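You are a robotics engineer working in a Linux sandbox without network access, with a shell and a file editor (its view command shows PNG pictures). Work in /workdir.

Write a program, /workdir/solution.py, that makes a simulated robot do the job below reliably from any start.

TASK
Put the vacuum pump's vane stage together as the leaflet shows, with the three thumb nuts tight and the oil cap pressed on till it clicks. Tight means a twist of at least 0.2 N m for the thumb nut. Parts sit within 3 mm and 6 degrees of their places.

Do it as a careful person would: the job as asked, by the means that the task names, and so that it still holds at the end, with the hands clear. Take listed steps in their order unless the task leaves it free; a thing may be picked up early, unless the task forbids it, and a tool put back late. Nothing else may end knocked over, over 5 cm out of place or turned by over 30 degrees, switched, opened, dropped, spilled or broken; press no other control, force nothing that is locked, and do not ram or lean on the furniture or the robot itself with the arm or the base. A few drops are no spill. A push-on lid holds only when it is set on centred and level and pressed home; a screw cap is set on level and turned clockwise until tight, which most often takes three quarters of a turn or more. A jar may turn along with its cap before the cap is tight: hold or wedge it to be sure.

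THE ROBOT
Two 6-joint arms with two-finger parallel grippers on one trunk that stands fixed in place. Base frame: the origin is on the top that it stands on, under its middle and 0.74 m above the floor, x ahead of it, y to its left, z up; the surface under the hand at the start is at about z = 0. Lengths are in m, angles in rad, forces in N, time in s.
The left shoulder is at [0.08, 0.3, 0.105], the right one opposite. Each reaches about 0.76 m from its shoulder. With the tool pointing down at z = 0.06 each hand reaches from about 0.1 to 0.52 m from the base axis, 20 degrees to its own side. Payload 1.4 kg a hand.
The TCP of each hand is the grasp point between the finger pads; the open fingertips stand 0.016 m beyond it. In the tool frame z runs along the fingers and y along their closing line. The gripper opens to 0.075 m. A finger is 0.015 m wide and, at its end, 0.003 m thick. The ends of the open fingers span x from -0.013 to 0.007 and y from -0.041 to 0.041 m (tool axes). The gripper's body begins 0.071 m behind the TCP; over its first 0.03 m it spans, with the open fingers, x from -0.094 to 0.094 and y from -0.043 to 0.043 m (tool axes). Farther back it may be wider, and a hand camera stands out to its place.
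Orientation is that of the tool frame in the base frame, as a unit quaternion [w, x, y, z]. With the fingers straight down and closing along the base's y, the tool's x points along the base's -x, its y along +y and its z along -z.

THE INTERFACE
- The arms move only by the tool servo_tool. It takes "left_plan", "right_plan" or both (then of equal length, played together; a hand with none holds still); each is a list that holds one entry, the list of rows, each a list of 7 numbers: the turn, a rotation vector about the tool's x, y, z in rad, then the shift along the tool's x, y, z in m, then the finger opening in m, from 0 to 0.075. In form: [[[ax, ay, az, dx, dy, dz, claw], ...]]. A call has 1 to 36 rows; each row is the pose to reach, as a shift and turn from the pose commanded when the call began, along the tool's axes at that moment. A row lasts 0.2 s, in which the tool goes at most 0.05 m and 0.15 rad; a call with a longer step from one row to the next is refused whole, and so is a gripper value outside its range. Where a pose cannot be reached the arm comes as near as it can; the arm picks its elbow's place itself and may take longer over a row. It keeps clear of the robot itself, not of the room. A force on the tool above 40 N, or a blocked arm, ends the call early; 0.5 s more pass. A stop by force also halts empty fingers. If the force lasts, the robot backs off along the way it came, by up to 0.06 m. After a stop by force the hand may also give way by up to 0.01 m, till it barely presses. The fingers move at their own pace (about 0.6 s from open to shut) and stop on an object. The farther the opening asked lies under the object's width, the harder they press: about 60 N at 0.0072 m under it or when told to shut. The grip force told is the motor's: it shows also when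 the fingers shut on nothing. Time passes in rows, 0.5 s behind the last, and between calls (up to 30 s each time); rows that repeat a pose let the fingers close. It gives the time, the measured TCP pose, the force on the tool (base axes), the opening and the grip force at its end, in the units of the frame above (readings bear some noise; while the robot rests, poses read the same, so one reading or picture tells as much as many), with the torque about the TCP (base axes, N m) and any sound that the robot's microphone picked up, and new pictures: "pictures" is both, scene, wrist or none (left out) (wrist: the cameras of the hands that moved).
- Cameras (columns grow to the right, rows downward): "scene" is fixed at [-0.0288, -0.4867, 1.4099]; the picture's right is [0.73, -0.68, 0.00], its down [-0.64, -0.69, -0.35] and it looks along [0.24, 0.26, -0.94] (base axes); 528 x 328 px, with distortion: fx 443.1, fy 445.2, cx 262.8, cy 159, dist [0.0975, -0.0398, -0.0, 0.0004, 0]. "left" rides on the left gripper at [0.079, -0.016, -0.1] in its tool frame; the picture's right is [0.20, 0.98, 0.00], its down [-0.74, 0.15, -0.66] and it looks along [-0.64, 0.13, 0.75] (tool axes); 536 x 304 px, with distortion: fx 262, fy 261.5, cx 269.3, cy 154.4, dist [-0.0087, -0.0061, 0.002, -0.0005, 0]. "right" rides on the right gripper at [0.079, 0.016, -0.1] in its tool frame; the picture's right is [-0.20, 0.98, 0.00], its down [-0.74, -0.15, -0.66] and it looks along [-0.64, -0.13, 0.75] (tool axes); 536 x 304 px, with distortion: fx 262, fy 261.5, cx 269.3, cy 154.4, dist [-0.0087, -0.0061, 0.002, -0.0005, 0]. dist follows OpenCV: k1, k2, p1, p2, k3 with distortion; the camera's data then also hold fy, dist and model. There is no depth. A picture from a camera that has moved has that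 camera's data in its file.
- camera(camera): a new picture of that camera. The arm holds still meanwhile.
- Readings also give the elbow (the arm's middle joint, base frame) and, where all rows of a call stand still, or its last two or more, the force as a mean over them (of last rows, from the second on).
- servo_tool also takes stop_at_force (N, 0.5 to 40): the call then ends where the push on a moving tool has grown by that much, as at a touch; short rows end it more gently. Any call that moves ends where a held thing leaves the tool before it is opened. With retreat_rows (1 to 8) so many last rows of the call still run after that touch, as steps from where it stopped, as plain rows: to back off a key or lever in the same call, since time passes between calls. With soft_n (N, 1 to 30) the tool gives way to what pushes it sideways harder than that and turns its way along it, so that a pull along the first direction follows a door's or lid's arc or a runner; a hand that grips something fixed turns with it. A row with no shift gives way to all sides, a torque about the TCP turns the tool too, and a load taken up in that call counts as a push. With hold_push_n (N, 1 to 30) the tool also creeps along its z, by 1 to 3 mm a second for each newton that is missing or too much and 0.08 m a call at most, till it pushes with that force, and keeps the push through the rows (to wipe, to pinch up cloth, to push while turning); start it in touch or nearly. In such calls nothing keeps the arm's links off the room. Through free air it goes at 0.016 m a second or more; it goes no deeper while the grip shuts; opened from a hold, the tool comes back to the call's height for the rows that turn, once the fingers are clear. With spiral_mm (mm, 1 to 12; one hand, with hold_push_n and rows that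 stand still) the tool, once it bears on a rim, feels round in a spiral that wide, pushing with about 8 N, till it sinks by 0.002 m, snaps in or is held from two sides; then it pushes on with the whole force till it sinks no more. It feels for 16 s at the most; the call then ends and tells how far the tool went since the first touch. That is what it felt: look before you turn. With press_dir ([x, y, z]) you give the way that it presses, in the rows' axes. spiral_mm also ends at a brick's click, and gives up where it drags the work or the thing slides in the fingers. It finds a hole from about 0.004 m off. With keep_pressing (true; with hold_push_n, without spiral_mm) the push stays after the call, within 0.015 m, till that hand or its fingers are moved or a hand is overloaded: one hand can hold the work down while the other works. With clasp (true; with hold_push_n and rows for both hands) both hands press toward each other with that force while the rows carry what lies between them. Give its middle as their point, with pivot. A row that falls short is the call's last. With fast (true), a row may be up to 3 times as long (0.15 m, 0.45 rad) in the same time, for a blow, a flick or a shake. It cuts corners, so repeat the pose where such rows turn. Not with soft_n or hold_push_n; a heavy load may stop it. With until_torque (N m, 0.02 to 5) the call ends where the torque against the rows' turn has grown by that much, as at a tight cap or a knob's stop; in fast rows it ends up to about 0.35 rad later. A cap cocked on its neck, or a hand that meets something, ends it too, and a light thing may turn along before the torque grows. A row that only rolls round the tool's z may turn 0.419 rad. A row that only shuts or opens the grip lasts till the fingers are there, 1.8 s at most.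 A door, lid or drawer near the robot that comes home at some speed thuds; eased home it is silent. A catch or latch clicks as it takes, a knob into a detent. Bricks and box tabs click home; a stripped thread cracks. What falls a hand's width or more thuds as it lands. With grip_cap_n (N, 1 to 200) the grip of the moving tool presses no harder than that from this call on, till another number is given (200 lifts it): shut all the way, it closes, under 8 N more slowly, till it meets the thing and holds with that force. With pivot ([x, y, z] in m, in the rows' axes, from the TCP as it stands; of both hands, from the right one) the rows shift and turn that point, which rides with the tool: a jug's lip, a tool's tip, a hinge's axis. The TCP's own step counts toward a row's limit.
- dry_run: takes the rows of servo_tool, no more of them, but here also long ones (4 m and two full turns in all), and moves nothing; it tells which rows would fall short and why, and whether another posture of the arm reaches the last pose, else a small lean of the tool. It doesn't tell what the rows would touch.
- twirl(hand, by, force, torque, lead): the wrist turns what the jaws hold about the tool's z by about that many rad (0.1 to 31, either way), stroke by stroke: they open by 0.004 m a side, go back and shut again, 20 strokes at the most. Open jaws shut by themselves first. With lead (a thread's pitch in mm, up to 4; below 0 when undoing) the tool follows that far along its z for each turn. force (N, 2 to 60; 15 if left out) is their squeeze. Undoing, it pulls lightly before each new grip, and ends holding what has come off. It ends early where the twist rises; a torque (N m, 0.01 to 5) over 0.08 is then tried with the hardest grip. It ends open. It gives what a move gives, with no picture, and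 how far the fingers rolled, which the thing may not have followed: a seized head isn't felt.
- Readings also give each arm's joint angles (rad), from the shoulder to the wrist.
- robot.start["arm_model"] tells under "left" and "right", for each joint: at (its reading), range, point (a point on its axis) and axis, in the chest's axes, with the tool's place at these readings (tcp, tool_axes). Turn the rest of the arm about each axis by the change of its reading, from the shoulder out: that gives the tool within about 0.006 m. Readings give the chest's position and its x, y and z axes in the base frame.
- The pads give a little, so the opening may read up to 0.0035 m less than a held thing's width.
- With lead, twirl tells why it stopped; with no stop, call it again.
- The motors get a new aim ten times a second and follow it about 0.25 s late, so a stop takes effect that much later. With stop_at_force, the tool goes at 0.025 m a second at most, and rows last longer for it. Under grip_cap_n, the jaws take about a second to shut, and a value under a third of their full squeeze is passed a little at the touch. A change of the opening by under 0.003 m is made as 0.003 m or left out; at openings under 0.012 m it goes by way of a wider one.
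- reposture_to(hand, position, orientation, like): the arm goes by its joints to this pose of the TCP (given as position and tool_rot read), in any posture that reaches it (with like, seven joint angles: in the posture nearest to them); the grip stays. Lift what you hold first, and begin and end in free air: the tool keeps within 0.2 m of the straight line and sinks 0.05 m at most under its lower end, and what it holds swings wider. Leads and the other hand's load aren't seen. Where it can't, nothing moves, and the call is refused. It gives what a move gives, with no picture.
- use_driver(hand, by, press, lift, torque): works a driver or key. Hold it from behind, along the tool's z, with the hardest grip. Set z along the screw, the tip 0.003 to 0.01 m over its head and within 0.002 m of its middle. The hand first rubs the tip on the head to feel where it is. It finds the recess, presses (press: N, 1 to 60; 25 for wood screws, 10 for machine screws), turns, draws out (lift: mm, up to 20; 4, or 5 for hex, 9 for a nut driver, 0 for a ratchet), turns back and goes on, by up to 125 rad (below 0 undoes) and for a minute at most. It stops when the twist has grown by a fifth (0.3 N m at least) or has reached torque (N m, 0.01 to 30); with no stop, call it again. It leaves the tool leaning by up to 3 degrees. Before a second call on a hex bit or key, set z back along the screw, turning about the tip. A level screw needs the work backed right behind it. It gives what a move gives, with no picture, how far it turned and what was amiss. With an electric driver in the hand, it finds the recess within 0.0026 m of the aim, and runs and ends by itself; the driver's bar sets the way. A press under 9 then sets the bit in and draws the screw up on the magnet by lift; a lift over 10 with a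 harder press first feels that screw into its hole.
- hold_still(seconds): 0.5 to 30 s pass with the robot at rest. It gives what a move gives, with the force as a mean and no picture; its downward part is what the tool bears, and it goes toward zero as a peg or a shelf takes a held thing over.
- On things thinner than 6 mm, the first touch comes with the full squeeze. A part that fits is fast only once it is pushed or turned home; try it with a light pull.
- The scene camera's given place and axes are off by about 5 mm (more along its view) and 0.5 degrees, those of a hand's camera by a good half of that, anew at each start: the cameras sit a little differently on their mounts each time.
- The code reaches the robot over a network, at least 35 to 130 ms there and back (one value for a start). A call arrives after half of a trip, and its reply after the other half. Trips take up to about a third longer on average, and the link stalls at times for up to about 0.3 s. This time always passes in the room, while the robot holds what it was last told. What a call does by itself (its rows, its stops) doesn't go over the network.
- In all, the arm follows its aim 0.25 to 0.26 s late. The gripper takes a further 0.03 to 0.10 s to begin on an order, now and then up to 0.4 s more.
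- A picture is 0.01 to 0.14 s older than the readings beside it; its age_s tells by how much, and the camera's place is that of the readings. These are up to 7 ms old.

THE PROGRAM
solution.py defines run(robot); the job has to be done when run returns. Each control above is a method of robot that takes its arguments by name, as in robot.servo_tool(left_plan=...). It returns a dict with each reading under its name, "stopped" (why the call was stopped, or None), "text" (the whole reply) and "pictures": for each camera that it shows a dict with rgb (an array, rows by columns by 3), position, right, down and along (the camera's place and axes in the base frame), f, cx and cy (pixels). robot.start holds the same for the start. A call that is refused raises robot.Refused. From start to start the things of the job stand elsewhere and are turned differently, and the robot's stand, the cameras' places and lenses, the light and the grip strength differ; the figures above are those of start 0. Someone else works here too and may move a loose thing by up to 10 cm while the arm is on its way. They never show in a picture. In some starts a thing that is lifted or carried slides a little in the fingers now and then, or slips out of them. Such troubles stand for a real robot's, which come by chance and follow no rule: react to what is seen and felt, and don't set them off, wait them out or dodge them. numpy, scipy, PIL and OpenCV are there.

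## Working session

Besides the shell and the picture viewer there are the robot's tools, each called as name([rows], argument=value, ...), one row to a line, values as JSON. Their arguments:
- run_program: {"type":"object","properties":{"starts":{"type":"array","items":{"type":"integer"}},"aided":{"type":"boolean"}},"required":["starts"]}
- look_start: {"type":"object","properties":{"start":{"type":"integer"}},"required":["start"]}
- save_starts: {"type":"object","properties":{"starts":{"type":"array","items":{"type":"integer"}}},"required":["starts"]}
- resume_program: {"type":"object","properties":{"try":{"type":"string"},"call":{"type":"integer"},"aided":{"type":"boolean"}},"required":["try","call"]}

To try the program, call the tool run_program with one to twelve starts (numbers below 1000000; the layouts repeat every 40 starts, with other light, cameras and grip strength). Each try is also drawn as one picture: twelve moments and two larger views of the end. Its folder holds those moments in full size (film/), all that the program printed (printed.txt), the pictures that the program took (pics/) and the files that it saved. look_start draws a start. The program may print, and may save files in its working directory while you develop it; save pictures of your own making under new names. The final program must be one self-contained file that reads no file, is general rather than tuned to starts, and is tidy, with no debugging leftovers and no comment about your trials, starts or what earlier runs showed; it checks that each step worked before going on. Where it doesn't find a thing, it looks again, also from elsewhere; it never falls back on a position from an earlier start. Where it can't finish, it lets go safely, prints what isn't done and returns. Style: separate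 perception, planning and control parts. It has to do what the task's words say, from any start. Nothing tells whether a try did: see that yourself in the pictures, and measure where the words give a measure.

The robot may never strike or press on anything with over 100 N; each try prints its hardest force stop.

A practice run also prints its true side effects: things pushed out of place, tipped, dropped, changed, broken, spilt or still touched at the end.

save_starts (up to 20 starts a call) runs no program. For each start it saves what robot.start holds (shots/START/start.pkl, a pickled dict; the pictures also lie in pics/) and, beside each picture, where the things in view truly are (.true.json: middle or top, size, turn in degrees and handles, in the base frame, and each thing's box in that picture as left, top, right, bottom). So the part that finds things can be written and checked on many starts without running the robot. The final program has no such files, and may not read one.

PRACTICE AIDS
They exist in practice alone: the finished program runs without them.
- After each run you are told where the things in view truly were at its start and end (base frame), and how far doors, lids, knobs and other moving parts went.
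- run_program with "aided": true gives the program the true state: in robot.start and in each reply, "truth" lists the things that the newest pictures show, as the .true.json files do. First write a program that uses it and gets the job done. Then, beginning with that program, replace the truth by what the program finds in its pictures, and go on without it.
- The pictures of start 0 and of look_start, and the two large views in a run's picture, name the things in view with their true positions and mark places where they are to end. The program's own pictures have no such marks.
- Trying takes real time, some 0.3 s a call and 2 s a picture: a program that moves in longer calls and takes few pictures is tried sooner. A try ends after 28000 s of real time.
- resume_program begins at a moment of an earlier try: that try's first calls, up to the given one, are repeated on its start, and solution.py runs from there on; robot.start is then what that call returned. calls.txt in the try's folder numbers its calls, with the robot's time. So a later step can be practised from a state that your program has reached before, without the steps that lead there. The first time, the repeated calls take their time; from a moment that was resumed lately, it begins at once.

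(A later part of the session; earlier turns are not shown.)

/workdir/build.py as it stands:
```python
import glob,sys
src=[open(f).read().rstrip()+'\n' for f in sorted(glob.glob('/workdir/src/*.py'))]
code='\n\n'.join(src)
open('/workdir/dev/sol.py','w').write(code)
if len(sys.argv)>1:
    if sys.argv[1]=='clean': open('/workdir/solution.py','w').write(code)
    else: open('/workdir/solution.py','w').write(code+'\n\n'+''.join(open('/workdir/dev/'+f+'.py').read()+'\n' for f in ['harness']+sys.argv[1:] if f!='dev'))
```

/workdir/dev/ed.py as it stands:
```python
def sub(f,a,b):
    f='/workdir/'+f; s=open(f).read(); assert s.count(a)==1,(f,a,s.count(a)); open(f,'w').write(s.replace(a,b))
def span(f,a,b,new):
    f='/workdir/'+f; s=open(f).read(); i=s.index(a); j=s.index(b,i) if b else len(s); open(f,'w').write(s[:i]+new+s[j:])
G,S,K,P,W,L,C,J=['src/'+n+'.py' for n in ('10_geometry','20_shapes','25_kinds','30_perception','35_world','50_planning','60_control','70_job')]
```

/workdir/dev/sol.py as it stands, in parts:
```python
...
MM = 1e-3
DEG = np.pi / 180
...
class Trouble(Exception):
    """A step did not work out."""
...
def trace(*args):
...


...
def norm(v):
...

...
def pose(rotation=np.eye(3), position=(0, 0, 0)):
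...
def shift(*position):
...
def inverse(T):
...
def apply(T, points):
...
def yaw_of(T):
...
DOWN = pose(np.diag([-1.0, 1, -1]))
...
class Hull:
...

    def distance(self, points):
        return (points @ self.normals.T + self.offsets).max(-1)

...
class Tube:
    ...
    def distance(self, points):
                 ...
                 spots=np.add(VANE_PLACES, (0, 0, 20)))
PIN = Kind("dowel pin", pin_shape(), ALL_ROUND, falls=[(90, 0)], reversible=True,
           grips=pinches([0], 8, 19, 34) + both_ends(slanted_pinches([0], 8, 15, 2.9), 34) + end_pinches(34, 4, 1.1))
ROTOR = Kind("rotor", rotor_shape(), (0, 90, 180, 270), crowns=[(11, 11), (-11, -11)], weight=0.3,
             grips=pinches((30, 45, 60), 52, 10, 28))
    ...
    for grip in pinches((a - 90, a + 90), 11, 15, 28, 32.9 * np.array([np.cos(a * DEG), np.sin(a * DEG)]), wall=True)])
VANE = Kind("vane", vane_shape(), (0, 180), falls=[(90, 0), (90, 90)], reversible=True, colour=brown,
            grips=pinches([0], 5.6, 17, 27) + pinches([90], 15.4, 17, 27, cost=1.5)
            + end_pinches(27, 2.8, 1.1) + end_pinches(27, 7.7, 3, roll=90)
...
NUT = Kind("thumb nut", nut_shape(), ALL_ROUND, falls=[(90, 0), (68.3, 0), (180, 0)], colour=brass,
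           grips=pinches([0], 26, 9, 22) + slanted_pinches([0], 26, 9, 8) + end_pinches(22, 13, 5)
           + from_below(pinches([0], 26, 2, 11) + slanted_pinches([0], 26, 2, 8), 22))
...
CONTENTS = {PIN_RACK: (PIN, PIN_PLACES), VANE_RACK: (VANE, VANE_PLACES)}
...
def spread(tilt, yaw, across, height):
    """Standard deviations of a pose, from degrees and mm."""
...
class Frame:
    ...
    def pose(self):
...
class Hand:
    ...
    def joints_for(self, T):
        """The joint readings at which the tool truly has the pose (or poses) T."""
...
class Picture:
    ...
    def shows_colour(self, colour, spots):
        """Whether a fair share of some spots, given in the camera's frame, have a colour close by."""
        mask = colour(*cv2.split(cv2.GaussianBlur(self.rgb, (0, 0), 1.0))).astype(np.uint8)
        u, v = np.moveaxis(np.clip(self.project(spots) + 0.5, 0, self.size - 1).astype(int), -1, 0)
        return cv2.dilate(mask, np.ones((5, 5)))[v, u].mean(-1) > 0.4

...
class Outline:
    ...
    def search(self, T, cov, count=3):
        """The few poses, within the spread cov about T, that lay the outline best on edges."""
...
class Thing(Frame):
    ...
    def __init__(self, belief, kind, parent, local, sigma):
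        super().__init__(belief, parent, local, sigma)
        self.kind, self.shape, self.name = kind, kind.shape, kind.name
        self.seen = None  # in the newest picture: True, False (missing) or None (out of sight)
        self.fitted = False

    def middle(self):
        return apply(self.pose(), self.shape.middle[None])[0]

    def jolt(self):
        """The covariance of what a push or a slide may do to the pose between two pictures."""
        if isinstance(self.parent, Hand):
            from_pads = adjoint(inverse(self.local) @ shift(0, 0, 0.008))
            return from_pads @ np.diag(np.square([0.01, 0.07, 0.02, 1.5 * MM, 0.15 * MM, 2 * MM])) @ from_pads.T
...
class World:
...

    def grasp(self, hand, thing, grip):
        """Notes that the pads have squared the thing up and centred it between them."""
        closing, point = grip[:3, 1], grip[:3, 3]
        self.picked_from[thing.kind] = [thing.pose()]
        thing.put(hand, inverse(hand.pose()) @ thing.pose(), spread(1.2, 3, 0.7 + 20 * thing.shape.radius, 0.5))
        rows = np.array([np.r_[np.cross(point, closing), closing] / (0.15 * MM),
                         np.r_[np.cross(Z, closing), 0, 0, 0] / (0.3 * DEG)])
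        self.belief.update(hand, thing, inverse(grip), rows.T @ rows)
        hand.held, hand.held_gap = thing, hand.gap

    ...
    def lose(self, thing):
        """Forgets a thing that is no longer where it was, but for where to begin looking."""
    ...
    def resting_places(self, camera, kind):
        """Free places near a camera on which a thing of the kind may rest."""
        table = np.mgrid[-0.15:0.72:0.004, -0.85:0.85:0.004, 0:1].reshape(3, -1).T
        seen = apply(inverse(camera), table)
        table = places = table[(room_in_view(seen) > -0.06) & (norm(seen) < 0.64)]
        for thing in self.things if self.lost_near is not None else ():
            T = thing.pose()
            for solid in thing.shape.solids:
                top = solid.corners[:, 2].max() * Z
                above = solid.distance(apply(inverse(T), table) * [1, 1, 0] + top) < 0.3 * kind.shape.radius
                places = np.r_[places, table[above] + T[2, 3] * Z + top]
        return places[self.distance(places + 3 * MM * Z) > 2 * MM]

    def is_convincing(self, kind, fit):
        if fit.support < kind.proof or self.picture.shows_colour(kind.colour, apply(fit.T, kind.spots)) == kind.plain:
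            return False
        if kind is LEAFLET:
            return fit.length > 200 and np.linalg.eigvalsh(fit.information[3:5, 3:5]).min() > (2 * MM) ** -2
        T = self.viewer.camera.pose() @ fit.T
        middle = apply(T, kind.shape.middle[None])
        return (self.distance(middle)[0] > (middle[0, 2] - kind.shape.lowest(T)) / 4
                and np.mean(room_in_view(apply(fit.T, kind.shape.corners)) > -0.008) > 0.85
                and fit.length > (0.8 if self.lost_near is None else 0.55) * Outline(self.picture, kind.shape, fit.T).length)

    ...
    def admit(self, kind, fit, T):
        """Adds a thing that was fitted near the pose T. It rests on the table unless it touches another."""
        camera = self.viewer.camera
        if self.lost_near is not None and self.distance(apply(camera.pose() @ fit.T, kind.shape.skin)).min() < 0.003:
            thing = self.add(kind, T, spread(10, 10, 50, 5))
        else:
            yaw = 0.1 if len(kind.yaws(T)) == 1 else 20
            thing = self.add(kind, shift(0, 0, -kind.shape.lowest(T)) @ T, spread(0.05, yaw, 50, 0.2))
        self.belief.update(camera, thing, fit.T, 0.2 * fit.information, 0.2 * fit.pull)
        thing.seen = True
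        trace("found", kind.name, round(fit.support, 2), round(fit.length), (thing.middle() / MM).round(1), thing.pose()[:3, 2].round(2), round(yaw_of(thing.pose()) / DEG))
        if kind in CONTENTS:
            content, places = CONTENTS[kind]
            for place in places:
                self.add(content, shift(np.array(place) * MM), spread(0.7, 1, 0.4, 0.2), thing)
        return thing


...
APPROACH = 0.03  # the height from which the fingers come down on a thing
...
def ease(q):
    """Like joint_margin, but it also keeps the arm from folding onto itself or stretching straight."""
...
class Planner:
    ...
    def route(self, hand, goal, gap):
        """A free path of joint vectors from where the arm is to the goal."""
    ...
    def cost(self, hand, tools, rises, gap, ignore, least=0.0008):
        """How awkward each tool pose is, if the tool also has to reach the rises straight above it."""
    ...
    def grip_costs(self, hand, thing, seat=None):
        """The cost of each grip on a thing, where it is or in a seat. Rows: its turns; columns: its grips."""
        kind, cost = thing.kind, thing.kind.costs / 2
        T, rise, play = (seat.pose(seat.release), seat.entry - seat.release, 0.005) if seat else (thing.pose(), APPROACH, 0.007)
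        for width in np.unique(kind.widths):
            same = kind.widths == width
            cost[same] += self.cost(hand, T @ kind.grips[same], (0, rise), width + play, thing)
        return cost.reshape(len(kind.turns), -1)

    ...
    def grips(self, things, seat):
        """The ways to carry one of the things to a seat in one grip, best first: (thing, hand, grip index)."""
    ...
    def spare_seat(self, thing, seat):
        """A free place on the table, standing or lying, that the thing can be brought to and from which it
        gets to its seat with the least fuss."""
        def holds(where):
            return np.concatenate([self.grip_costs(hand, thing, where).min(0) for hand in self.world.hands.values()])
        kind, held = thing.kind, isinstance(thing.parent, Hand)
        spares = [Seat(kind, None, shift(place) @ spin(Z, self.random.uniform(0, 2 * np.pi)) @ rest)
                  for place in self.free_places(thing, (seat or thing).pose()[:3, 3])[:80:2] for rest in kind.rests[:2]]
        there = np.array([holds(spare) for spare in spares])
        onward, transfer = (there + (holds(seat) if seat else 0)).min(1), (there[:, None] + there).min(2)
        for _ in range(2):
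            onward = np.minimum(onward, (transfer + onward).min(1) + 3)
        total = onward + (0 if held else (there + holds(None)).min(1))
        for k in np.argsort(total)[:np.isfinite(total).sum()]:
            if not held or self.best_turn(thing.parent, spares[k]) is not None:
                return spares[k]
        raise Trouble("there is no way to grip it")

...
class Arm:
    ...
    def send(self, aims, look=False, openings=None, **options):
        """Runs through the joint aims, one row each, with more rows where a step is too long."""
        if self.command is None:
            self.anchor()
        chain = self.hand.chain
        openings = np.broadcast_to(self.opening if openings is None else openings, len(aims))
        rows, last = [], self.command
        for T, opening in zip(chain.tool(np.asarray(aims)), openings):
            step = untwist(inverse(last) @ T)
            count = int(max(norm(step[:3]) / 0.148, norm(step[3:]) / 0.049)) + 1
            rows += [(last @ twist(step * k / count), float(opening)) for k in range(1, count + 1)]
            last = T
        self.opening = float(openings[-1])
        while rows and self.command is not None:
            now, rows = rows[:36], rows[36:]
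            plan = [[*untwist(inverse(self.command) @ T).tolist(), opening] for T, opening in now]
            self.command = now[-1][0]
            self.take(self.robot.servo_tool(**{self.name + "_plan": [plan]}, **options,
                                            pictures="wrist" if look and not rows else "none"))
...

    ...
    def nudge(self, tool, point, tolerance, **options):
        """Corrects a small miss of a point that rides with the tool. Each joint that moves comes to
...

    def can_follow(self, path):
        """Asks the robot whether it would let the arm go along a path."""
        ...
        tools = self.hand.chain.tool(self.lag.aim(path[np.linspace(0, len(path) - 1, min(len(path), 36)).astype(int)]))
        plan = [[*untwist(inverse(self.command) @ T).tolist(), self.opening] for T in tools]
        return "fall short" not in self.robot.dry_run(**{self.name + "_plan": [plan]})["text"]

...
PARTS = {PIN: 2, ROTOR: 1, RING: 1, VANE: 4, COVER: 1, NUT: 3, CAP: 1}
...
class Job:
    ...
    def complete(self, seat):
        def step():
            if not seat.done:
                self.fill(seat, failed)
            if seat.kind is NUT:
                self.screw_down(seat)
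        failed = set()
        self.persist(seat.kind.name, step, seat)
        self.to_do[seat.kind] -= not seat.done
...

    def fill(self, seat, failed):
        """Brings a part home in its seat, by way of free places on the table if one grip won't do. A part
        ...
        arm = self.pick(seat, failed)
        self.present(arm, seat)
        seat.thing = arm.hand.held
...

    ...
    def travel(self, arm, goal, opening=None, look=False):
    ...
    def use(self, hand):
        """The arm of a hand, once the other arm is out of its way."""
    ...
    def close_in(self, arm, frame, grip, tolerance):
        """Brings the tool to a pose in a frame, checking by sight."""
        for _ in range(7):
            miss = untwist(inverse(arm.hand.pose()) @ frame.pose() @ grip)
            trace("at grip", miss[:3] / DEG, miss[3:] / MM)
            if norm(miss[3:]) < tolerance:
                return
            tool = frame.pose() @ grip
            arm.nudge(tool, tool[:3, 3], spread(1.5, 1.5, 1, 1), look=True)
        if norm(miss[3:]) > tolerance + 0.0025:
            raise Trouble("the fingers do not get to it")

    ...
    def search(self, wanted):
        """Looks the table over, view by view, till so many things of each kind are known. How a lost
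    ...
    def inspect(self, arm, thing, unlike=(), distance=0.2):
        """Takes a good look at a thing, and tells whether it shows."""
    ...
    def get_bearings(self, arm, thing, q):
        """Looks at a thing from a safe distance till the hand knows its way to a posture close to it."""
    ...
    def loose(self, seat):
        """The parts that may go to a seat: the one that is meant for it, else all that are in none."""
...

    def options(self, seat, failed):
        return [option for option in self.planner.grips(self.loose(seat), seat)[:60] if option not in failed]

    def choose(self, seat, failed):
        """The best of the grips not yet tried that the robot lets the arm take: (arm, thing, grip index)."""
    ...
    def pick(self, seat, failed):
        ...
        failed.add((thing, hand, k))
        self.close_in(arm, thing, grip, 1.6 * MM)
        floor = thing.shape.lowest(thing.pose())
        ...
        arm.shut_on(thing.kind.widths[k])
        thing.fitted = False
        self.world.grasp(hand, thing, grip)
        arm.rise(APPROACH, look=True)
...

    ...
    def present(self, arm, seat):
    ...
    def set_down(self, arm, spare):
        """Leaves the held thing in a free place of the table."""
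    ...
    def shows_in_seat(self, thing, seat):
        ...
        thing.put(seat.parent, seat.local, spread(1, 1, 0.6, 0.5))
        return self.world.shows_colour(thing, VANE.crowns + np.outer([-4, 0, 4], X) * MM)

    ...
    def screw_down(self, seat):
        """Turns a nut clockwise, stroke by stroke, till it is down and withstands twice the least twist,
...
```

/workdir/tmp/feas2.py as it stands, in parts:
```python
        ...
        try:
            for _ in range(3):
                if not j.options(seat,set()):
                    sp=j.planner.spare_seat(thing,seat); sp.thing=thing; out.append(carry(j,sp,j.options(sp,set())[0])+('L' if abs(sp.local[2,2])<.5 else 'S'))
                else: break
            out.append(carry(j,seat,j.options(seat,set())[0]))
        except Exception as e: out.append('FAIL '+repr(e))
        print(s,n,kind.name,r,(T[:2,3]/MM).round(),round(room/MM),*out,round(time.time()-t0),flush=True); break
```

```bash
cd /workdir; COLS=330 dev/tr 27:34 48 76 | cut -c1-330 | grep -v "at grip" | head -12; echo; COLS=260 dev/tr 27:34 370 470 | grep -v -e "at grip" -e "row 1 (row" | sed -E 's/servo_tool.*out of reach/OOR/' | uniq -f1 | cut -c1-190 | head -70
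```

```text
[48] at 5 [-0.  -0.1  0. ] [ 0.5 -0.2  8.5]
[49]   servo_tool right rows 2 t 154.6 gap 0.0067 F [-4.2, 0.3, 10.8] M [-0.01, 0.0, 0.02]  {'the right tool went since the first touch': [-0.0005, -0.0002, -0.0027]}
[49] spiral [ 0.3 -1.1 -0. ] [ 0.7 -0.3  4.5]
[51] at 0 [ 0.3 -0.7 -0. ] [ 0.7 -0.3  4.6]
[53] pressed [ 0.5 -0.1 -0. ] [ 0.3 -0.1 -0.3]
[55] left True [ 0.6  0.3 -0. ] [-0.  -0.1 -0.6]
[55] DONE dowel pin
[55] CHECKPOINT
[56]   dry every row is in reach
[56] grip rotor right yaw 130 pitch -10 0.052000000000000005
[57]   servo_tool right rows 22 t 169.4 gap 0.0682 F [-0.9, 0.7, -1.0] M [-0.02, -0.04, -0.01] stopped in row 20 (right hand): the arm was blocked (arm near the robot's body); the commanded pose is now the measured one {'stops so far': 1, 'stopped in row 20 (right hand)': "the arm was blocked (arm near the robot's body); the com
[59]   servo_tool right rows 8 t 171.8 gap 0.0682 F [0.8, 0.3, 5.7] M [-0.07, 0.16, -0.03]  {'right hand out of reach, approached as far as the arm can': "row 5 (row 5: the arm would meet the robot's body; short by 0.013 m and 0.052 rad)", 'stops so far': 1}

[370]   dry right hand would fall short: row 33, 34, 35, 36 (row 33: the arm would meet the robot's body; short by 0.007 m and 0.035 rad; no c
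[371]   dry right hand would fall short: row 36 (row 36: the arm would meet the robot's body; short by 0.006 m and 0.0 rad; no clear posture r
[372]   dry right hand would fall short: row 36 (row 36: the arm would meet the robot's body; short by 0.015 m and 0.0 rad; no clear posture r
[375]   dry right hand would fall short: row 32, 33, 34, 35, 36 (row 32: the arm would meet the robot's body; short by 0.006 m and 0.07 rad; n
[376]   dry right hand would fall short: row 34, 35, 36 (row 34: the arm would meet the robot's body; short by 0.006 m and 0.052 rad; another 
[377]   dry right hand would fall short: row 32, 33, 34, 35, 36 (row 32: the arm would meet the robot's body; short by 0.005 m and 0.035 rad; 
[378]   dry right hand would fall short: row 36 (row 36: the arm would meet the robot's body; short by 0.035 m and 0.07 rad; another posture o
[379]   dry right hand would fall short: row 32, 33, 34, 35, 36 (row 32: the arm would meet the robot's body; short by 0.012 m and 0.244 rad; 
[380]   dry right hand would fall short: row 23, 24, 25, 26, 27, 28, 29, 30, 31, 32, 33, 34, 35, 36 (row 23: the arm would meet the robot's bo
[381]   dry right hand would fall short: row 31, 32, 33, 34, 35, 36 (row 31: the arm would meet the robot's body; short by 0.009 m and 0.07 ra
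[381] TROUBLE no grip on it is left to try
[382]   servo_tool right rows 7 t 953.4 gap 0.0422 F [-0.4, -0.4, 0.3] M [0.01, -0.03, -0.01]  {'stops so far': 1}
[383]   servo_tool right rows 25 t 962.8 gap 0.0422 F [0.2, 0.6, -0.5] M [0.0, 0.02, 0.01]  {'stops so far': 1}
[385]   dry every row is in reach
[385] grip thumb nut left yaw -120 pitch 50 0.026000000000000002
[385] doubt thumb nut 40.736237834466365
[386]   servo_tool left rows 28 t 970.4 gap 0.0749 F [0.4, -1.0, 0.1] M [0.03, 0.0, 0.03]  {'stops so far': 1}
[388]   servo_tool left rows 21 t 976.8 gap 0.0419 F [0.0, -0.4, 1.2] M [0.03, 0.01, -0.02]  {'stops so far': 1}
[390]   OOR, approached as far as the arm can': 'row 5 (row 5: the arm would meet the other arm; short by 0.005 m and 0.0 rad)', 'stops so far': 1}
[402] TROUBLE the fingers do not get to it
[404]   OOR, approached as far as the arm can': 'row 3 (row 3: the arm would meet the other arm; short by 0.008 m and 0.0 rad)', 'stops so far': 1}
[406]   OOR, approached as far as the arm can': 'row 4 (row 4: the arm would meet the other arm; short by 0.013 m and 0.0 rad)', 'stops so far': 1}
[408]   dry every row is in reach
[408] grip thumb nut left yaw -120 pitch 50 0.026000000000000002
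[423] TROUBLE the fingers do not get to it
[427]   OOR, approached as far as the arm can': 'row 2 (row 2: the arm would meet the other arm; short by 0.007 m and 0.0 rad)', 'stops so far': 1}
[429]   dry every row is in reach
[429] grip thumb nut left yaw -120 pitch 50 0.026000000000000002
[444] TROUBLE the fingers do not get to it
[450]   dry left hand would fall short: row 4, 5 (row 4: the arm would meet the other arm; short by 0.014 m and 0.017 rad; no clear posture re
[451]   dry left hand would fall short: row 3, 4, 5, 6, 7, 8, 9, 10 (row 3: the arm would meet the other arm; short by 0.001 m and 0.087 rad; 
[452]   dry left hand would fall short: row 5, 6, 7, 8, 9, 10, 11, 12, 13, 14, 15, 16, 17 (row 5: the arm would meet the other arm; short by 0
[453]   dry left hand would fall short: row 4, 5 (row 4: the arm would meet the other arm; short by 0.014 m and 0.017 rad; no clear posture re
[454]   servo_tool left rows 36 t 1044.2 gap 0.0419 F [0.9, 0.5, 2.7] M [0.04, -0.05, -0.05]  {'stops so far': 1}
[455]   servo_tool left rows 7 t 1046.2 gap 0.0419 F [0.0, 0.5, -0.3] M [0.01, -0.01, -0.01]  {'stops so far': 1}
[457]   dry right hand would fall short: row 34, 35, 36 (row 34: the arm would meet the robot's body; short by 0.009 m and 0.105 rad; no clear
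[458]   dry right hand would fall short: row 32, 33, 34, 35, 36 (row 32: the arm would meet the robot's body; short by 0.005 m and 0.017 rad; 
[460]   dry left hand would fall short: row 35, 36 (row 35: the arm would meet the other arm; short by 0.004 m and 0.0 rad; no clear posture r
[461]   dry right hand would fall short: row 36 (row 36: the arm would meet the robot's body; short by 0.014 m and 0.0 rad; no clear posture r
[462]   dry right hand would fall short: row 36 (row 36: the arm would meet the robot's body; short by 0.005 m and 0.0 rad; no clear posture r
[463]   dry left hand would fall short: row 35, 36 (row 35: the arm would meet the other arm; short by 0.008 m and 0.017 rad; no clear posture
[464]   dry right hand would fall short: row 36 (row 36: the arm would meet the robot's body; short by 0.014 m and 0.0 rad; no clear posture r
[466]   dry right hand would fall short: row 34, 35, 36 (row 34: the arm would meet the robot's body; short by 0.004 m and 0.07 rad; no clear 
[467]   dry left hand would fall short: row 35, 36 (row 35: the arm would meet the other arm; short by 0.011 m and 0.017 rad; no clear posture
[468]   dry right hand would fall short: row 32, 33, 34 (row 32: the arm would meet the robot's body; short by 0.007 m and 0.035 rad; another 
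[469]   dry right hand would fall short: row 34, 35, 36 (row 34: the arm would meet the robot's body; short by 0.005 m and 0.087 rad; no clear
[470]   dry right hand would fall short: row 32, 33, 34, 35 (row 32: the arm would meet the robot's body; short by 0.011 m and 0.052 rad; anot
```

```bash
cd /workdir/dev; cat > e10.py <<'E'
from ed import *
sub(P,'.mean(-1) > 0.4','.mean(-1) > 0.7')
sub(K,'reversible=True, colour=brown,\n','reversible=True,\n            colour=brown, spots=[(0, 0, 9), (0, 0, 18)],\n')
sub(J,'VANE.crowns + np.outer([-4, 0, 4], X) * MM','VANE.crowns')
span(W,'    def distance(self','    def grasp','''    def distance(self, points, but=None, size=0.0):
        """How far each point is from the nearest known thing that is bigger than a size."""
        return np.min([np.ones(len(points))] + [thing.shape.distance(apply(inverse(thing.pose()), points)) for thing in self.things
                                                if thing is not but and thing.shape.radius > size], axis=0)

''')
sub(W,'return places[self.distance(places + 3 * MM * Z) > 2 * MM]','return places[self.distance(places + 3 * MM * Z, size=0.7 * kind.shape.radius) > 2 * MM]')
sub(W,'return (self.distance(middle)[0] >','return (self.distance(middle, size=0.7 * kind.shape.radius)[0] >')
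sub(W,'''        if kind in CONTENTS:
''','''        for other in self.things[:-1]:
            if other.parent is None and other.shape.radius < 0.7 * kind.shape.radius and self.distance(other.middle()[None], but=other)[0] < 0:
                self.things.remove(other)  # it was only a part of this one
        if kind in CONTENTS:
''')
sub(W,'''        self.fitted = False

''','''        self.fitted = False
        self.barred = {}  # for each hand, the grips that have not worked where it is now

    def bar(self, hand, k):
        """Rules out a grip, and those that are much like it."""
        alike = np.linalg.norm(self.kind.grips - self.kind.grips[k], axis=(1, 2)) < 0.15
        self.barred[hand] = self.barred.get(hand, False) | alike

''')
sub(W,'''        self.picked_from[thing.kind] = [thing.pose()]
''','''        self.picked_from[thing.kind], thing.barred, thing.fitted = [thing.pose()], {}, False
''')
sub(L,'''        for width in np.unique(kind.widths):
            same = kind.widths == width
            cost[same] +=''','''        if seat is None and hand in thing.barred:
            cost[thing.barred[hand]] = np.inf
        for width in np.unique(kind.widths):
            same = kind.widths == width
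            cost[same] +=''')
sub(L,'''        raise Trouble("there is no way to grip it")''','''        thing.barred = {}
        raise Trouble("there is no way to grip it")''')
sub(C,'def can_follow(self, path):','def can_follow(self, path, opening):')
sub(C,'''tolist(), self.opening] for T in tools]''','''tolist(), float(opening)] for T in tools]''')
sub(J,'''        def step():
            if not seat.done:
                self.fill(seat, failed)
            if seat.kind is NUT:
                self.screw_down(seat)
        failed = set()
''','''        def step():
            if not seat.done:
                self.fill(seat)
            if seat.kind is NUT:
                self.screw_down(seat)
''')
sub(J,'def fill(self, seat, failed):','def fill(self, seat):')
span(J,'        for _ in range(3):\n            if not self.options','        self.present(arm, seat)','''        for _ in range(3):
            if self.planner.grips(self.loose(seat), seat):
                break
            thing = self.planner.random.choice(self.loose(seat))
            spare = self.planner.spare_seat(thing, seat)
            spare.thing = thing
            self.set_down(self.pick(spare), spare)
        arm = self.pick(seat)
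''')
span(J,'    def options(self','        self.close_in(arm, thing, grip, 1.6','''    def choose(self, seat):
        """The best grip that the robot lets an arm take: (arm, thing, grip index)."""
        for thing, hand, k in self.planner.grips(self.loose(seat), seat):
            tool, opening = thing.pose() @ thing.kind.grips[k], self.planner.opening(hand, thing, k)
            way_down = hand.joints_for(np.array([shift(0, 0, z) @ tool for z in (APPROACH, 0.015, 0, -0.003)]))
            arm = self.use(hand)
            with contextlib.suppress(Trouble):
                if arm.can_follow(np.r_[self.planner.route(hand, way_down[0], opening), way_down], opening):
                    return arm, thing, k
            thing.bar(hand, k)
        raise Trouble("no grip on it is left to try")

    def reach_for(self, seat):
        """Brings open fingers over a thing for the seat, following it if it has been moved."""
        for _ in range(8):
            arm, thing, k = self.choose(seat)
            hand, grip = arm.hand, thing.kind.grips[k]
            planned = hand.joints_for(thing.pose() @ grip)
            trace("grip", thing.name, hand.name, "yaw", round(yaw_of(thing.pose() @ grip @ DOWN) / DEG), "pitch", round(np.arcsin(-(thing.pose() @ grip)[2, 0]) / DEG), round(np.arcsin(-grip[2, 0]) / DEG), round(thing.kind.widths[k] / MM))
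            if seat.parent is not None:
                over_seat = hand.joints_for(seat.pose(seat.entry) @ thing.kind.turns @ grip)
                self.get_bearings(arm, seat.parent, over_seat[ease(over_seat).argmax()])
            self.get_bearings(arm, thing, planned)
            if not abs(hand.joints_for(thing.pose() @ grip) - planned).max() < 0.04:
                continue
            before = thing.middle()
            self.travel(arm, hand.joints_for(shift(0, 0, APPROACH) @ thing.pose() @ grip), self.planner.opening(hand, thing, k), look=True)
            if not thing.seen and not self.inspect(arm, thing):
                trace("MOVED", thing.name)
                self.world.lose(thing)
                self.search(PARTS)
            elif norm(thing.middle() - before) < 0.008 and norm((hand.pose() - thing.pose() @ grip)[:3, 3]) < 2 * APPROACH:
                return arm, thing, k
            elif norm(thing.middle() - before) < 0.008:
                thing.bar(hand, k)
        raise Trouble("it is not where it seemed to be")

    def pick(self, seat):
        arm, thing, k = self.reach_for(seat)
        hand, grip = arm.hand, thing.kind.grips[k]
        thing.bar(hand, k)
''')
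sub(J,'        thing.fitted = False\n','')
sub(J,'''            tool = frame.pose() @ grip
            arm.nudge(tool, tool[:3, 3], spread(1.5, 1.5, 1, 1), look=True)
''','''            tool = frame.pose() @ grip
            hindered += not arm.nudge(tool, tool[:3, 3], spread(1.5, 1.5, 1, 1), look=True)
''')
sub(J,'''        for _ in range(7):
            miss = untwist''','''        hindered = 0
        for attempt in range(8):
            miss = untwist''')
sub(J,'''            if norm(miss[3:]) < tolerance:
                return
''','''            if norm(miss[3:]) < tolerance or attempt == 7 or hindered == 3:
                break
''')
sub(C,'''        self.command = now[-1][0]''' if False else '''            self.command = now[-1][0]
''','''            self.command = now[-1][0]
''')
E
python e10.py; cd ..; python build.py; sed -i 's/j.options(\([a-z]*\),set())/j.planner.grips(j.loose(\1),\1)/g' tmp/feas2.py;  python tmp/det3.py 27:23 27:34 26:34 27:1 26:3 26:7 26:8 26:12 26:14 26:23 26:27 26:39 27:18 27:29 27:33 | grep -e missing -e : | cut -c1-60 | paste - -; python tmp/det4.py 26:1 26:39 | grep -c thumb; python tmp/det4.py 26:39 | grep thumb
```

```text
27:23	 missing [] 11 11
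27:34	 missing [] 17 14
26:34	 missing [] 17 14
27:1	 missing [] 21 20
26:3	 missing [] 20 17
26:7	 missing [] 26 19
26:8	 missing [] 23 18
26:12	 missing [] 14 11
26:14	 missing [] 17 16
26:23	 missing [] 12 12
26:27	 missing [] 20 18
26:39	 missing [] 15 12
27:18	 missing [] 16 14
27:29	 missing ['pump base', 'oil cap'] 39 34
27:33	 missing [] 22 15
9
    162 thumb nut 0.78 84 [ 312.1 -536.4   12. ] [-0.71 -0.59  0.37] -50
    168 thumb nut 0.86 100 [ 313.4 -535.1   13. ] [-0.8 -0.6  0. ] -53
    182 thumb nut 0.75 116 [ 323.2 -519.9   13. ] [-0.77 -0.63  0.  ] -51
```

```bash
cd /workdir && ls && wc -l src/*.py && grep -n found runs/027_start29/trace.txt | head -30
```

```text
build.py
dev
pics
runs
shots
solution.py
src
src_bak1
src_bak2
start0
tmp
    28 src/00_head.py
     2 src/01_trace.py
   131 src/10_geometry.py
   269 src/20_shapes.py
   123 src/25_kinds.py
   352 src/30_perception.py
   238 src/35_world.py
   281 src/50_planning.py
   220 src/60_control.py
   408 src/70_job.py
  2052 total
7:[6] found leaflet 0.96 304 [ 534.8 -171.7  132.5] [-0. -0.  1.] 1
8:[6] found vane rack 0.93 238 [ 205.3 -144.2    6.3] [ 0. -0.  1.] -2
9:[6] found thumb nut 0.82 88 [275.6 -63.   11. ] [0. 0. 1.] 0
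10:[6] found thumb nut 0.83 92 [149.6 -16.5  11. ] [0. 0. 1.] 0
11:[6] found thumb nut 0.79 92 [129.3  50.5  11. ] [-0.  0.  1.] 0
24:[10] found end cover 0.73 430 [ 296.3 -249.7   15.5] [0. 0. 1.] 80
42:[20] found pin rack 0.96 226 [389.4 411.    7.4] [-0. -0.  1.] -180
46:[22] found stator ring 0.74 744 [143.6 446.8  14. ] [0. 0. 1.] -84
47:[22] found rotor 0.83 278 [257.9 578.2  14. ] [-0. -0.  1.] 88
94:[48] found pump base 0.76 994 [314.  101.4  51.5] [-0.  0.  1.] 1
166:[84] found oil cap 0.7 82 [466.2 118.7   8. ] [-0. -0.  1.] 0
```

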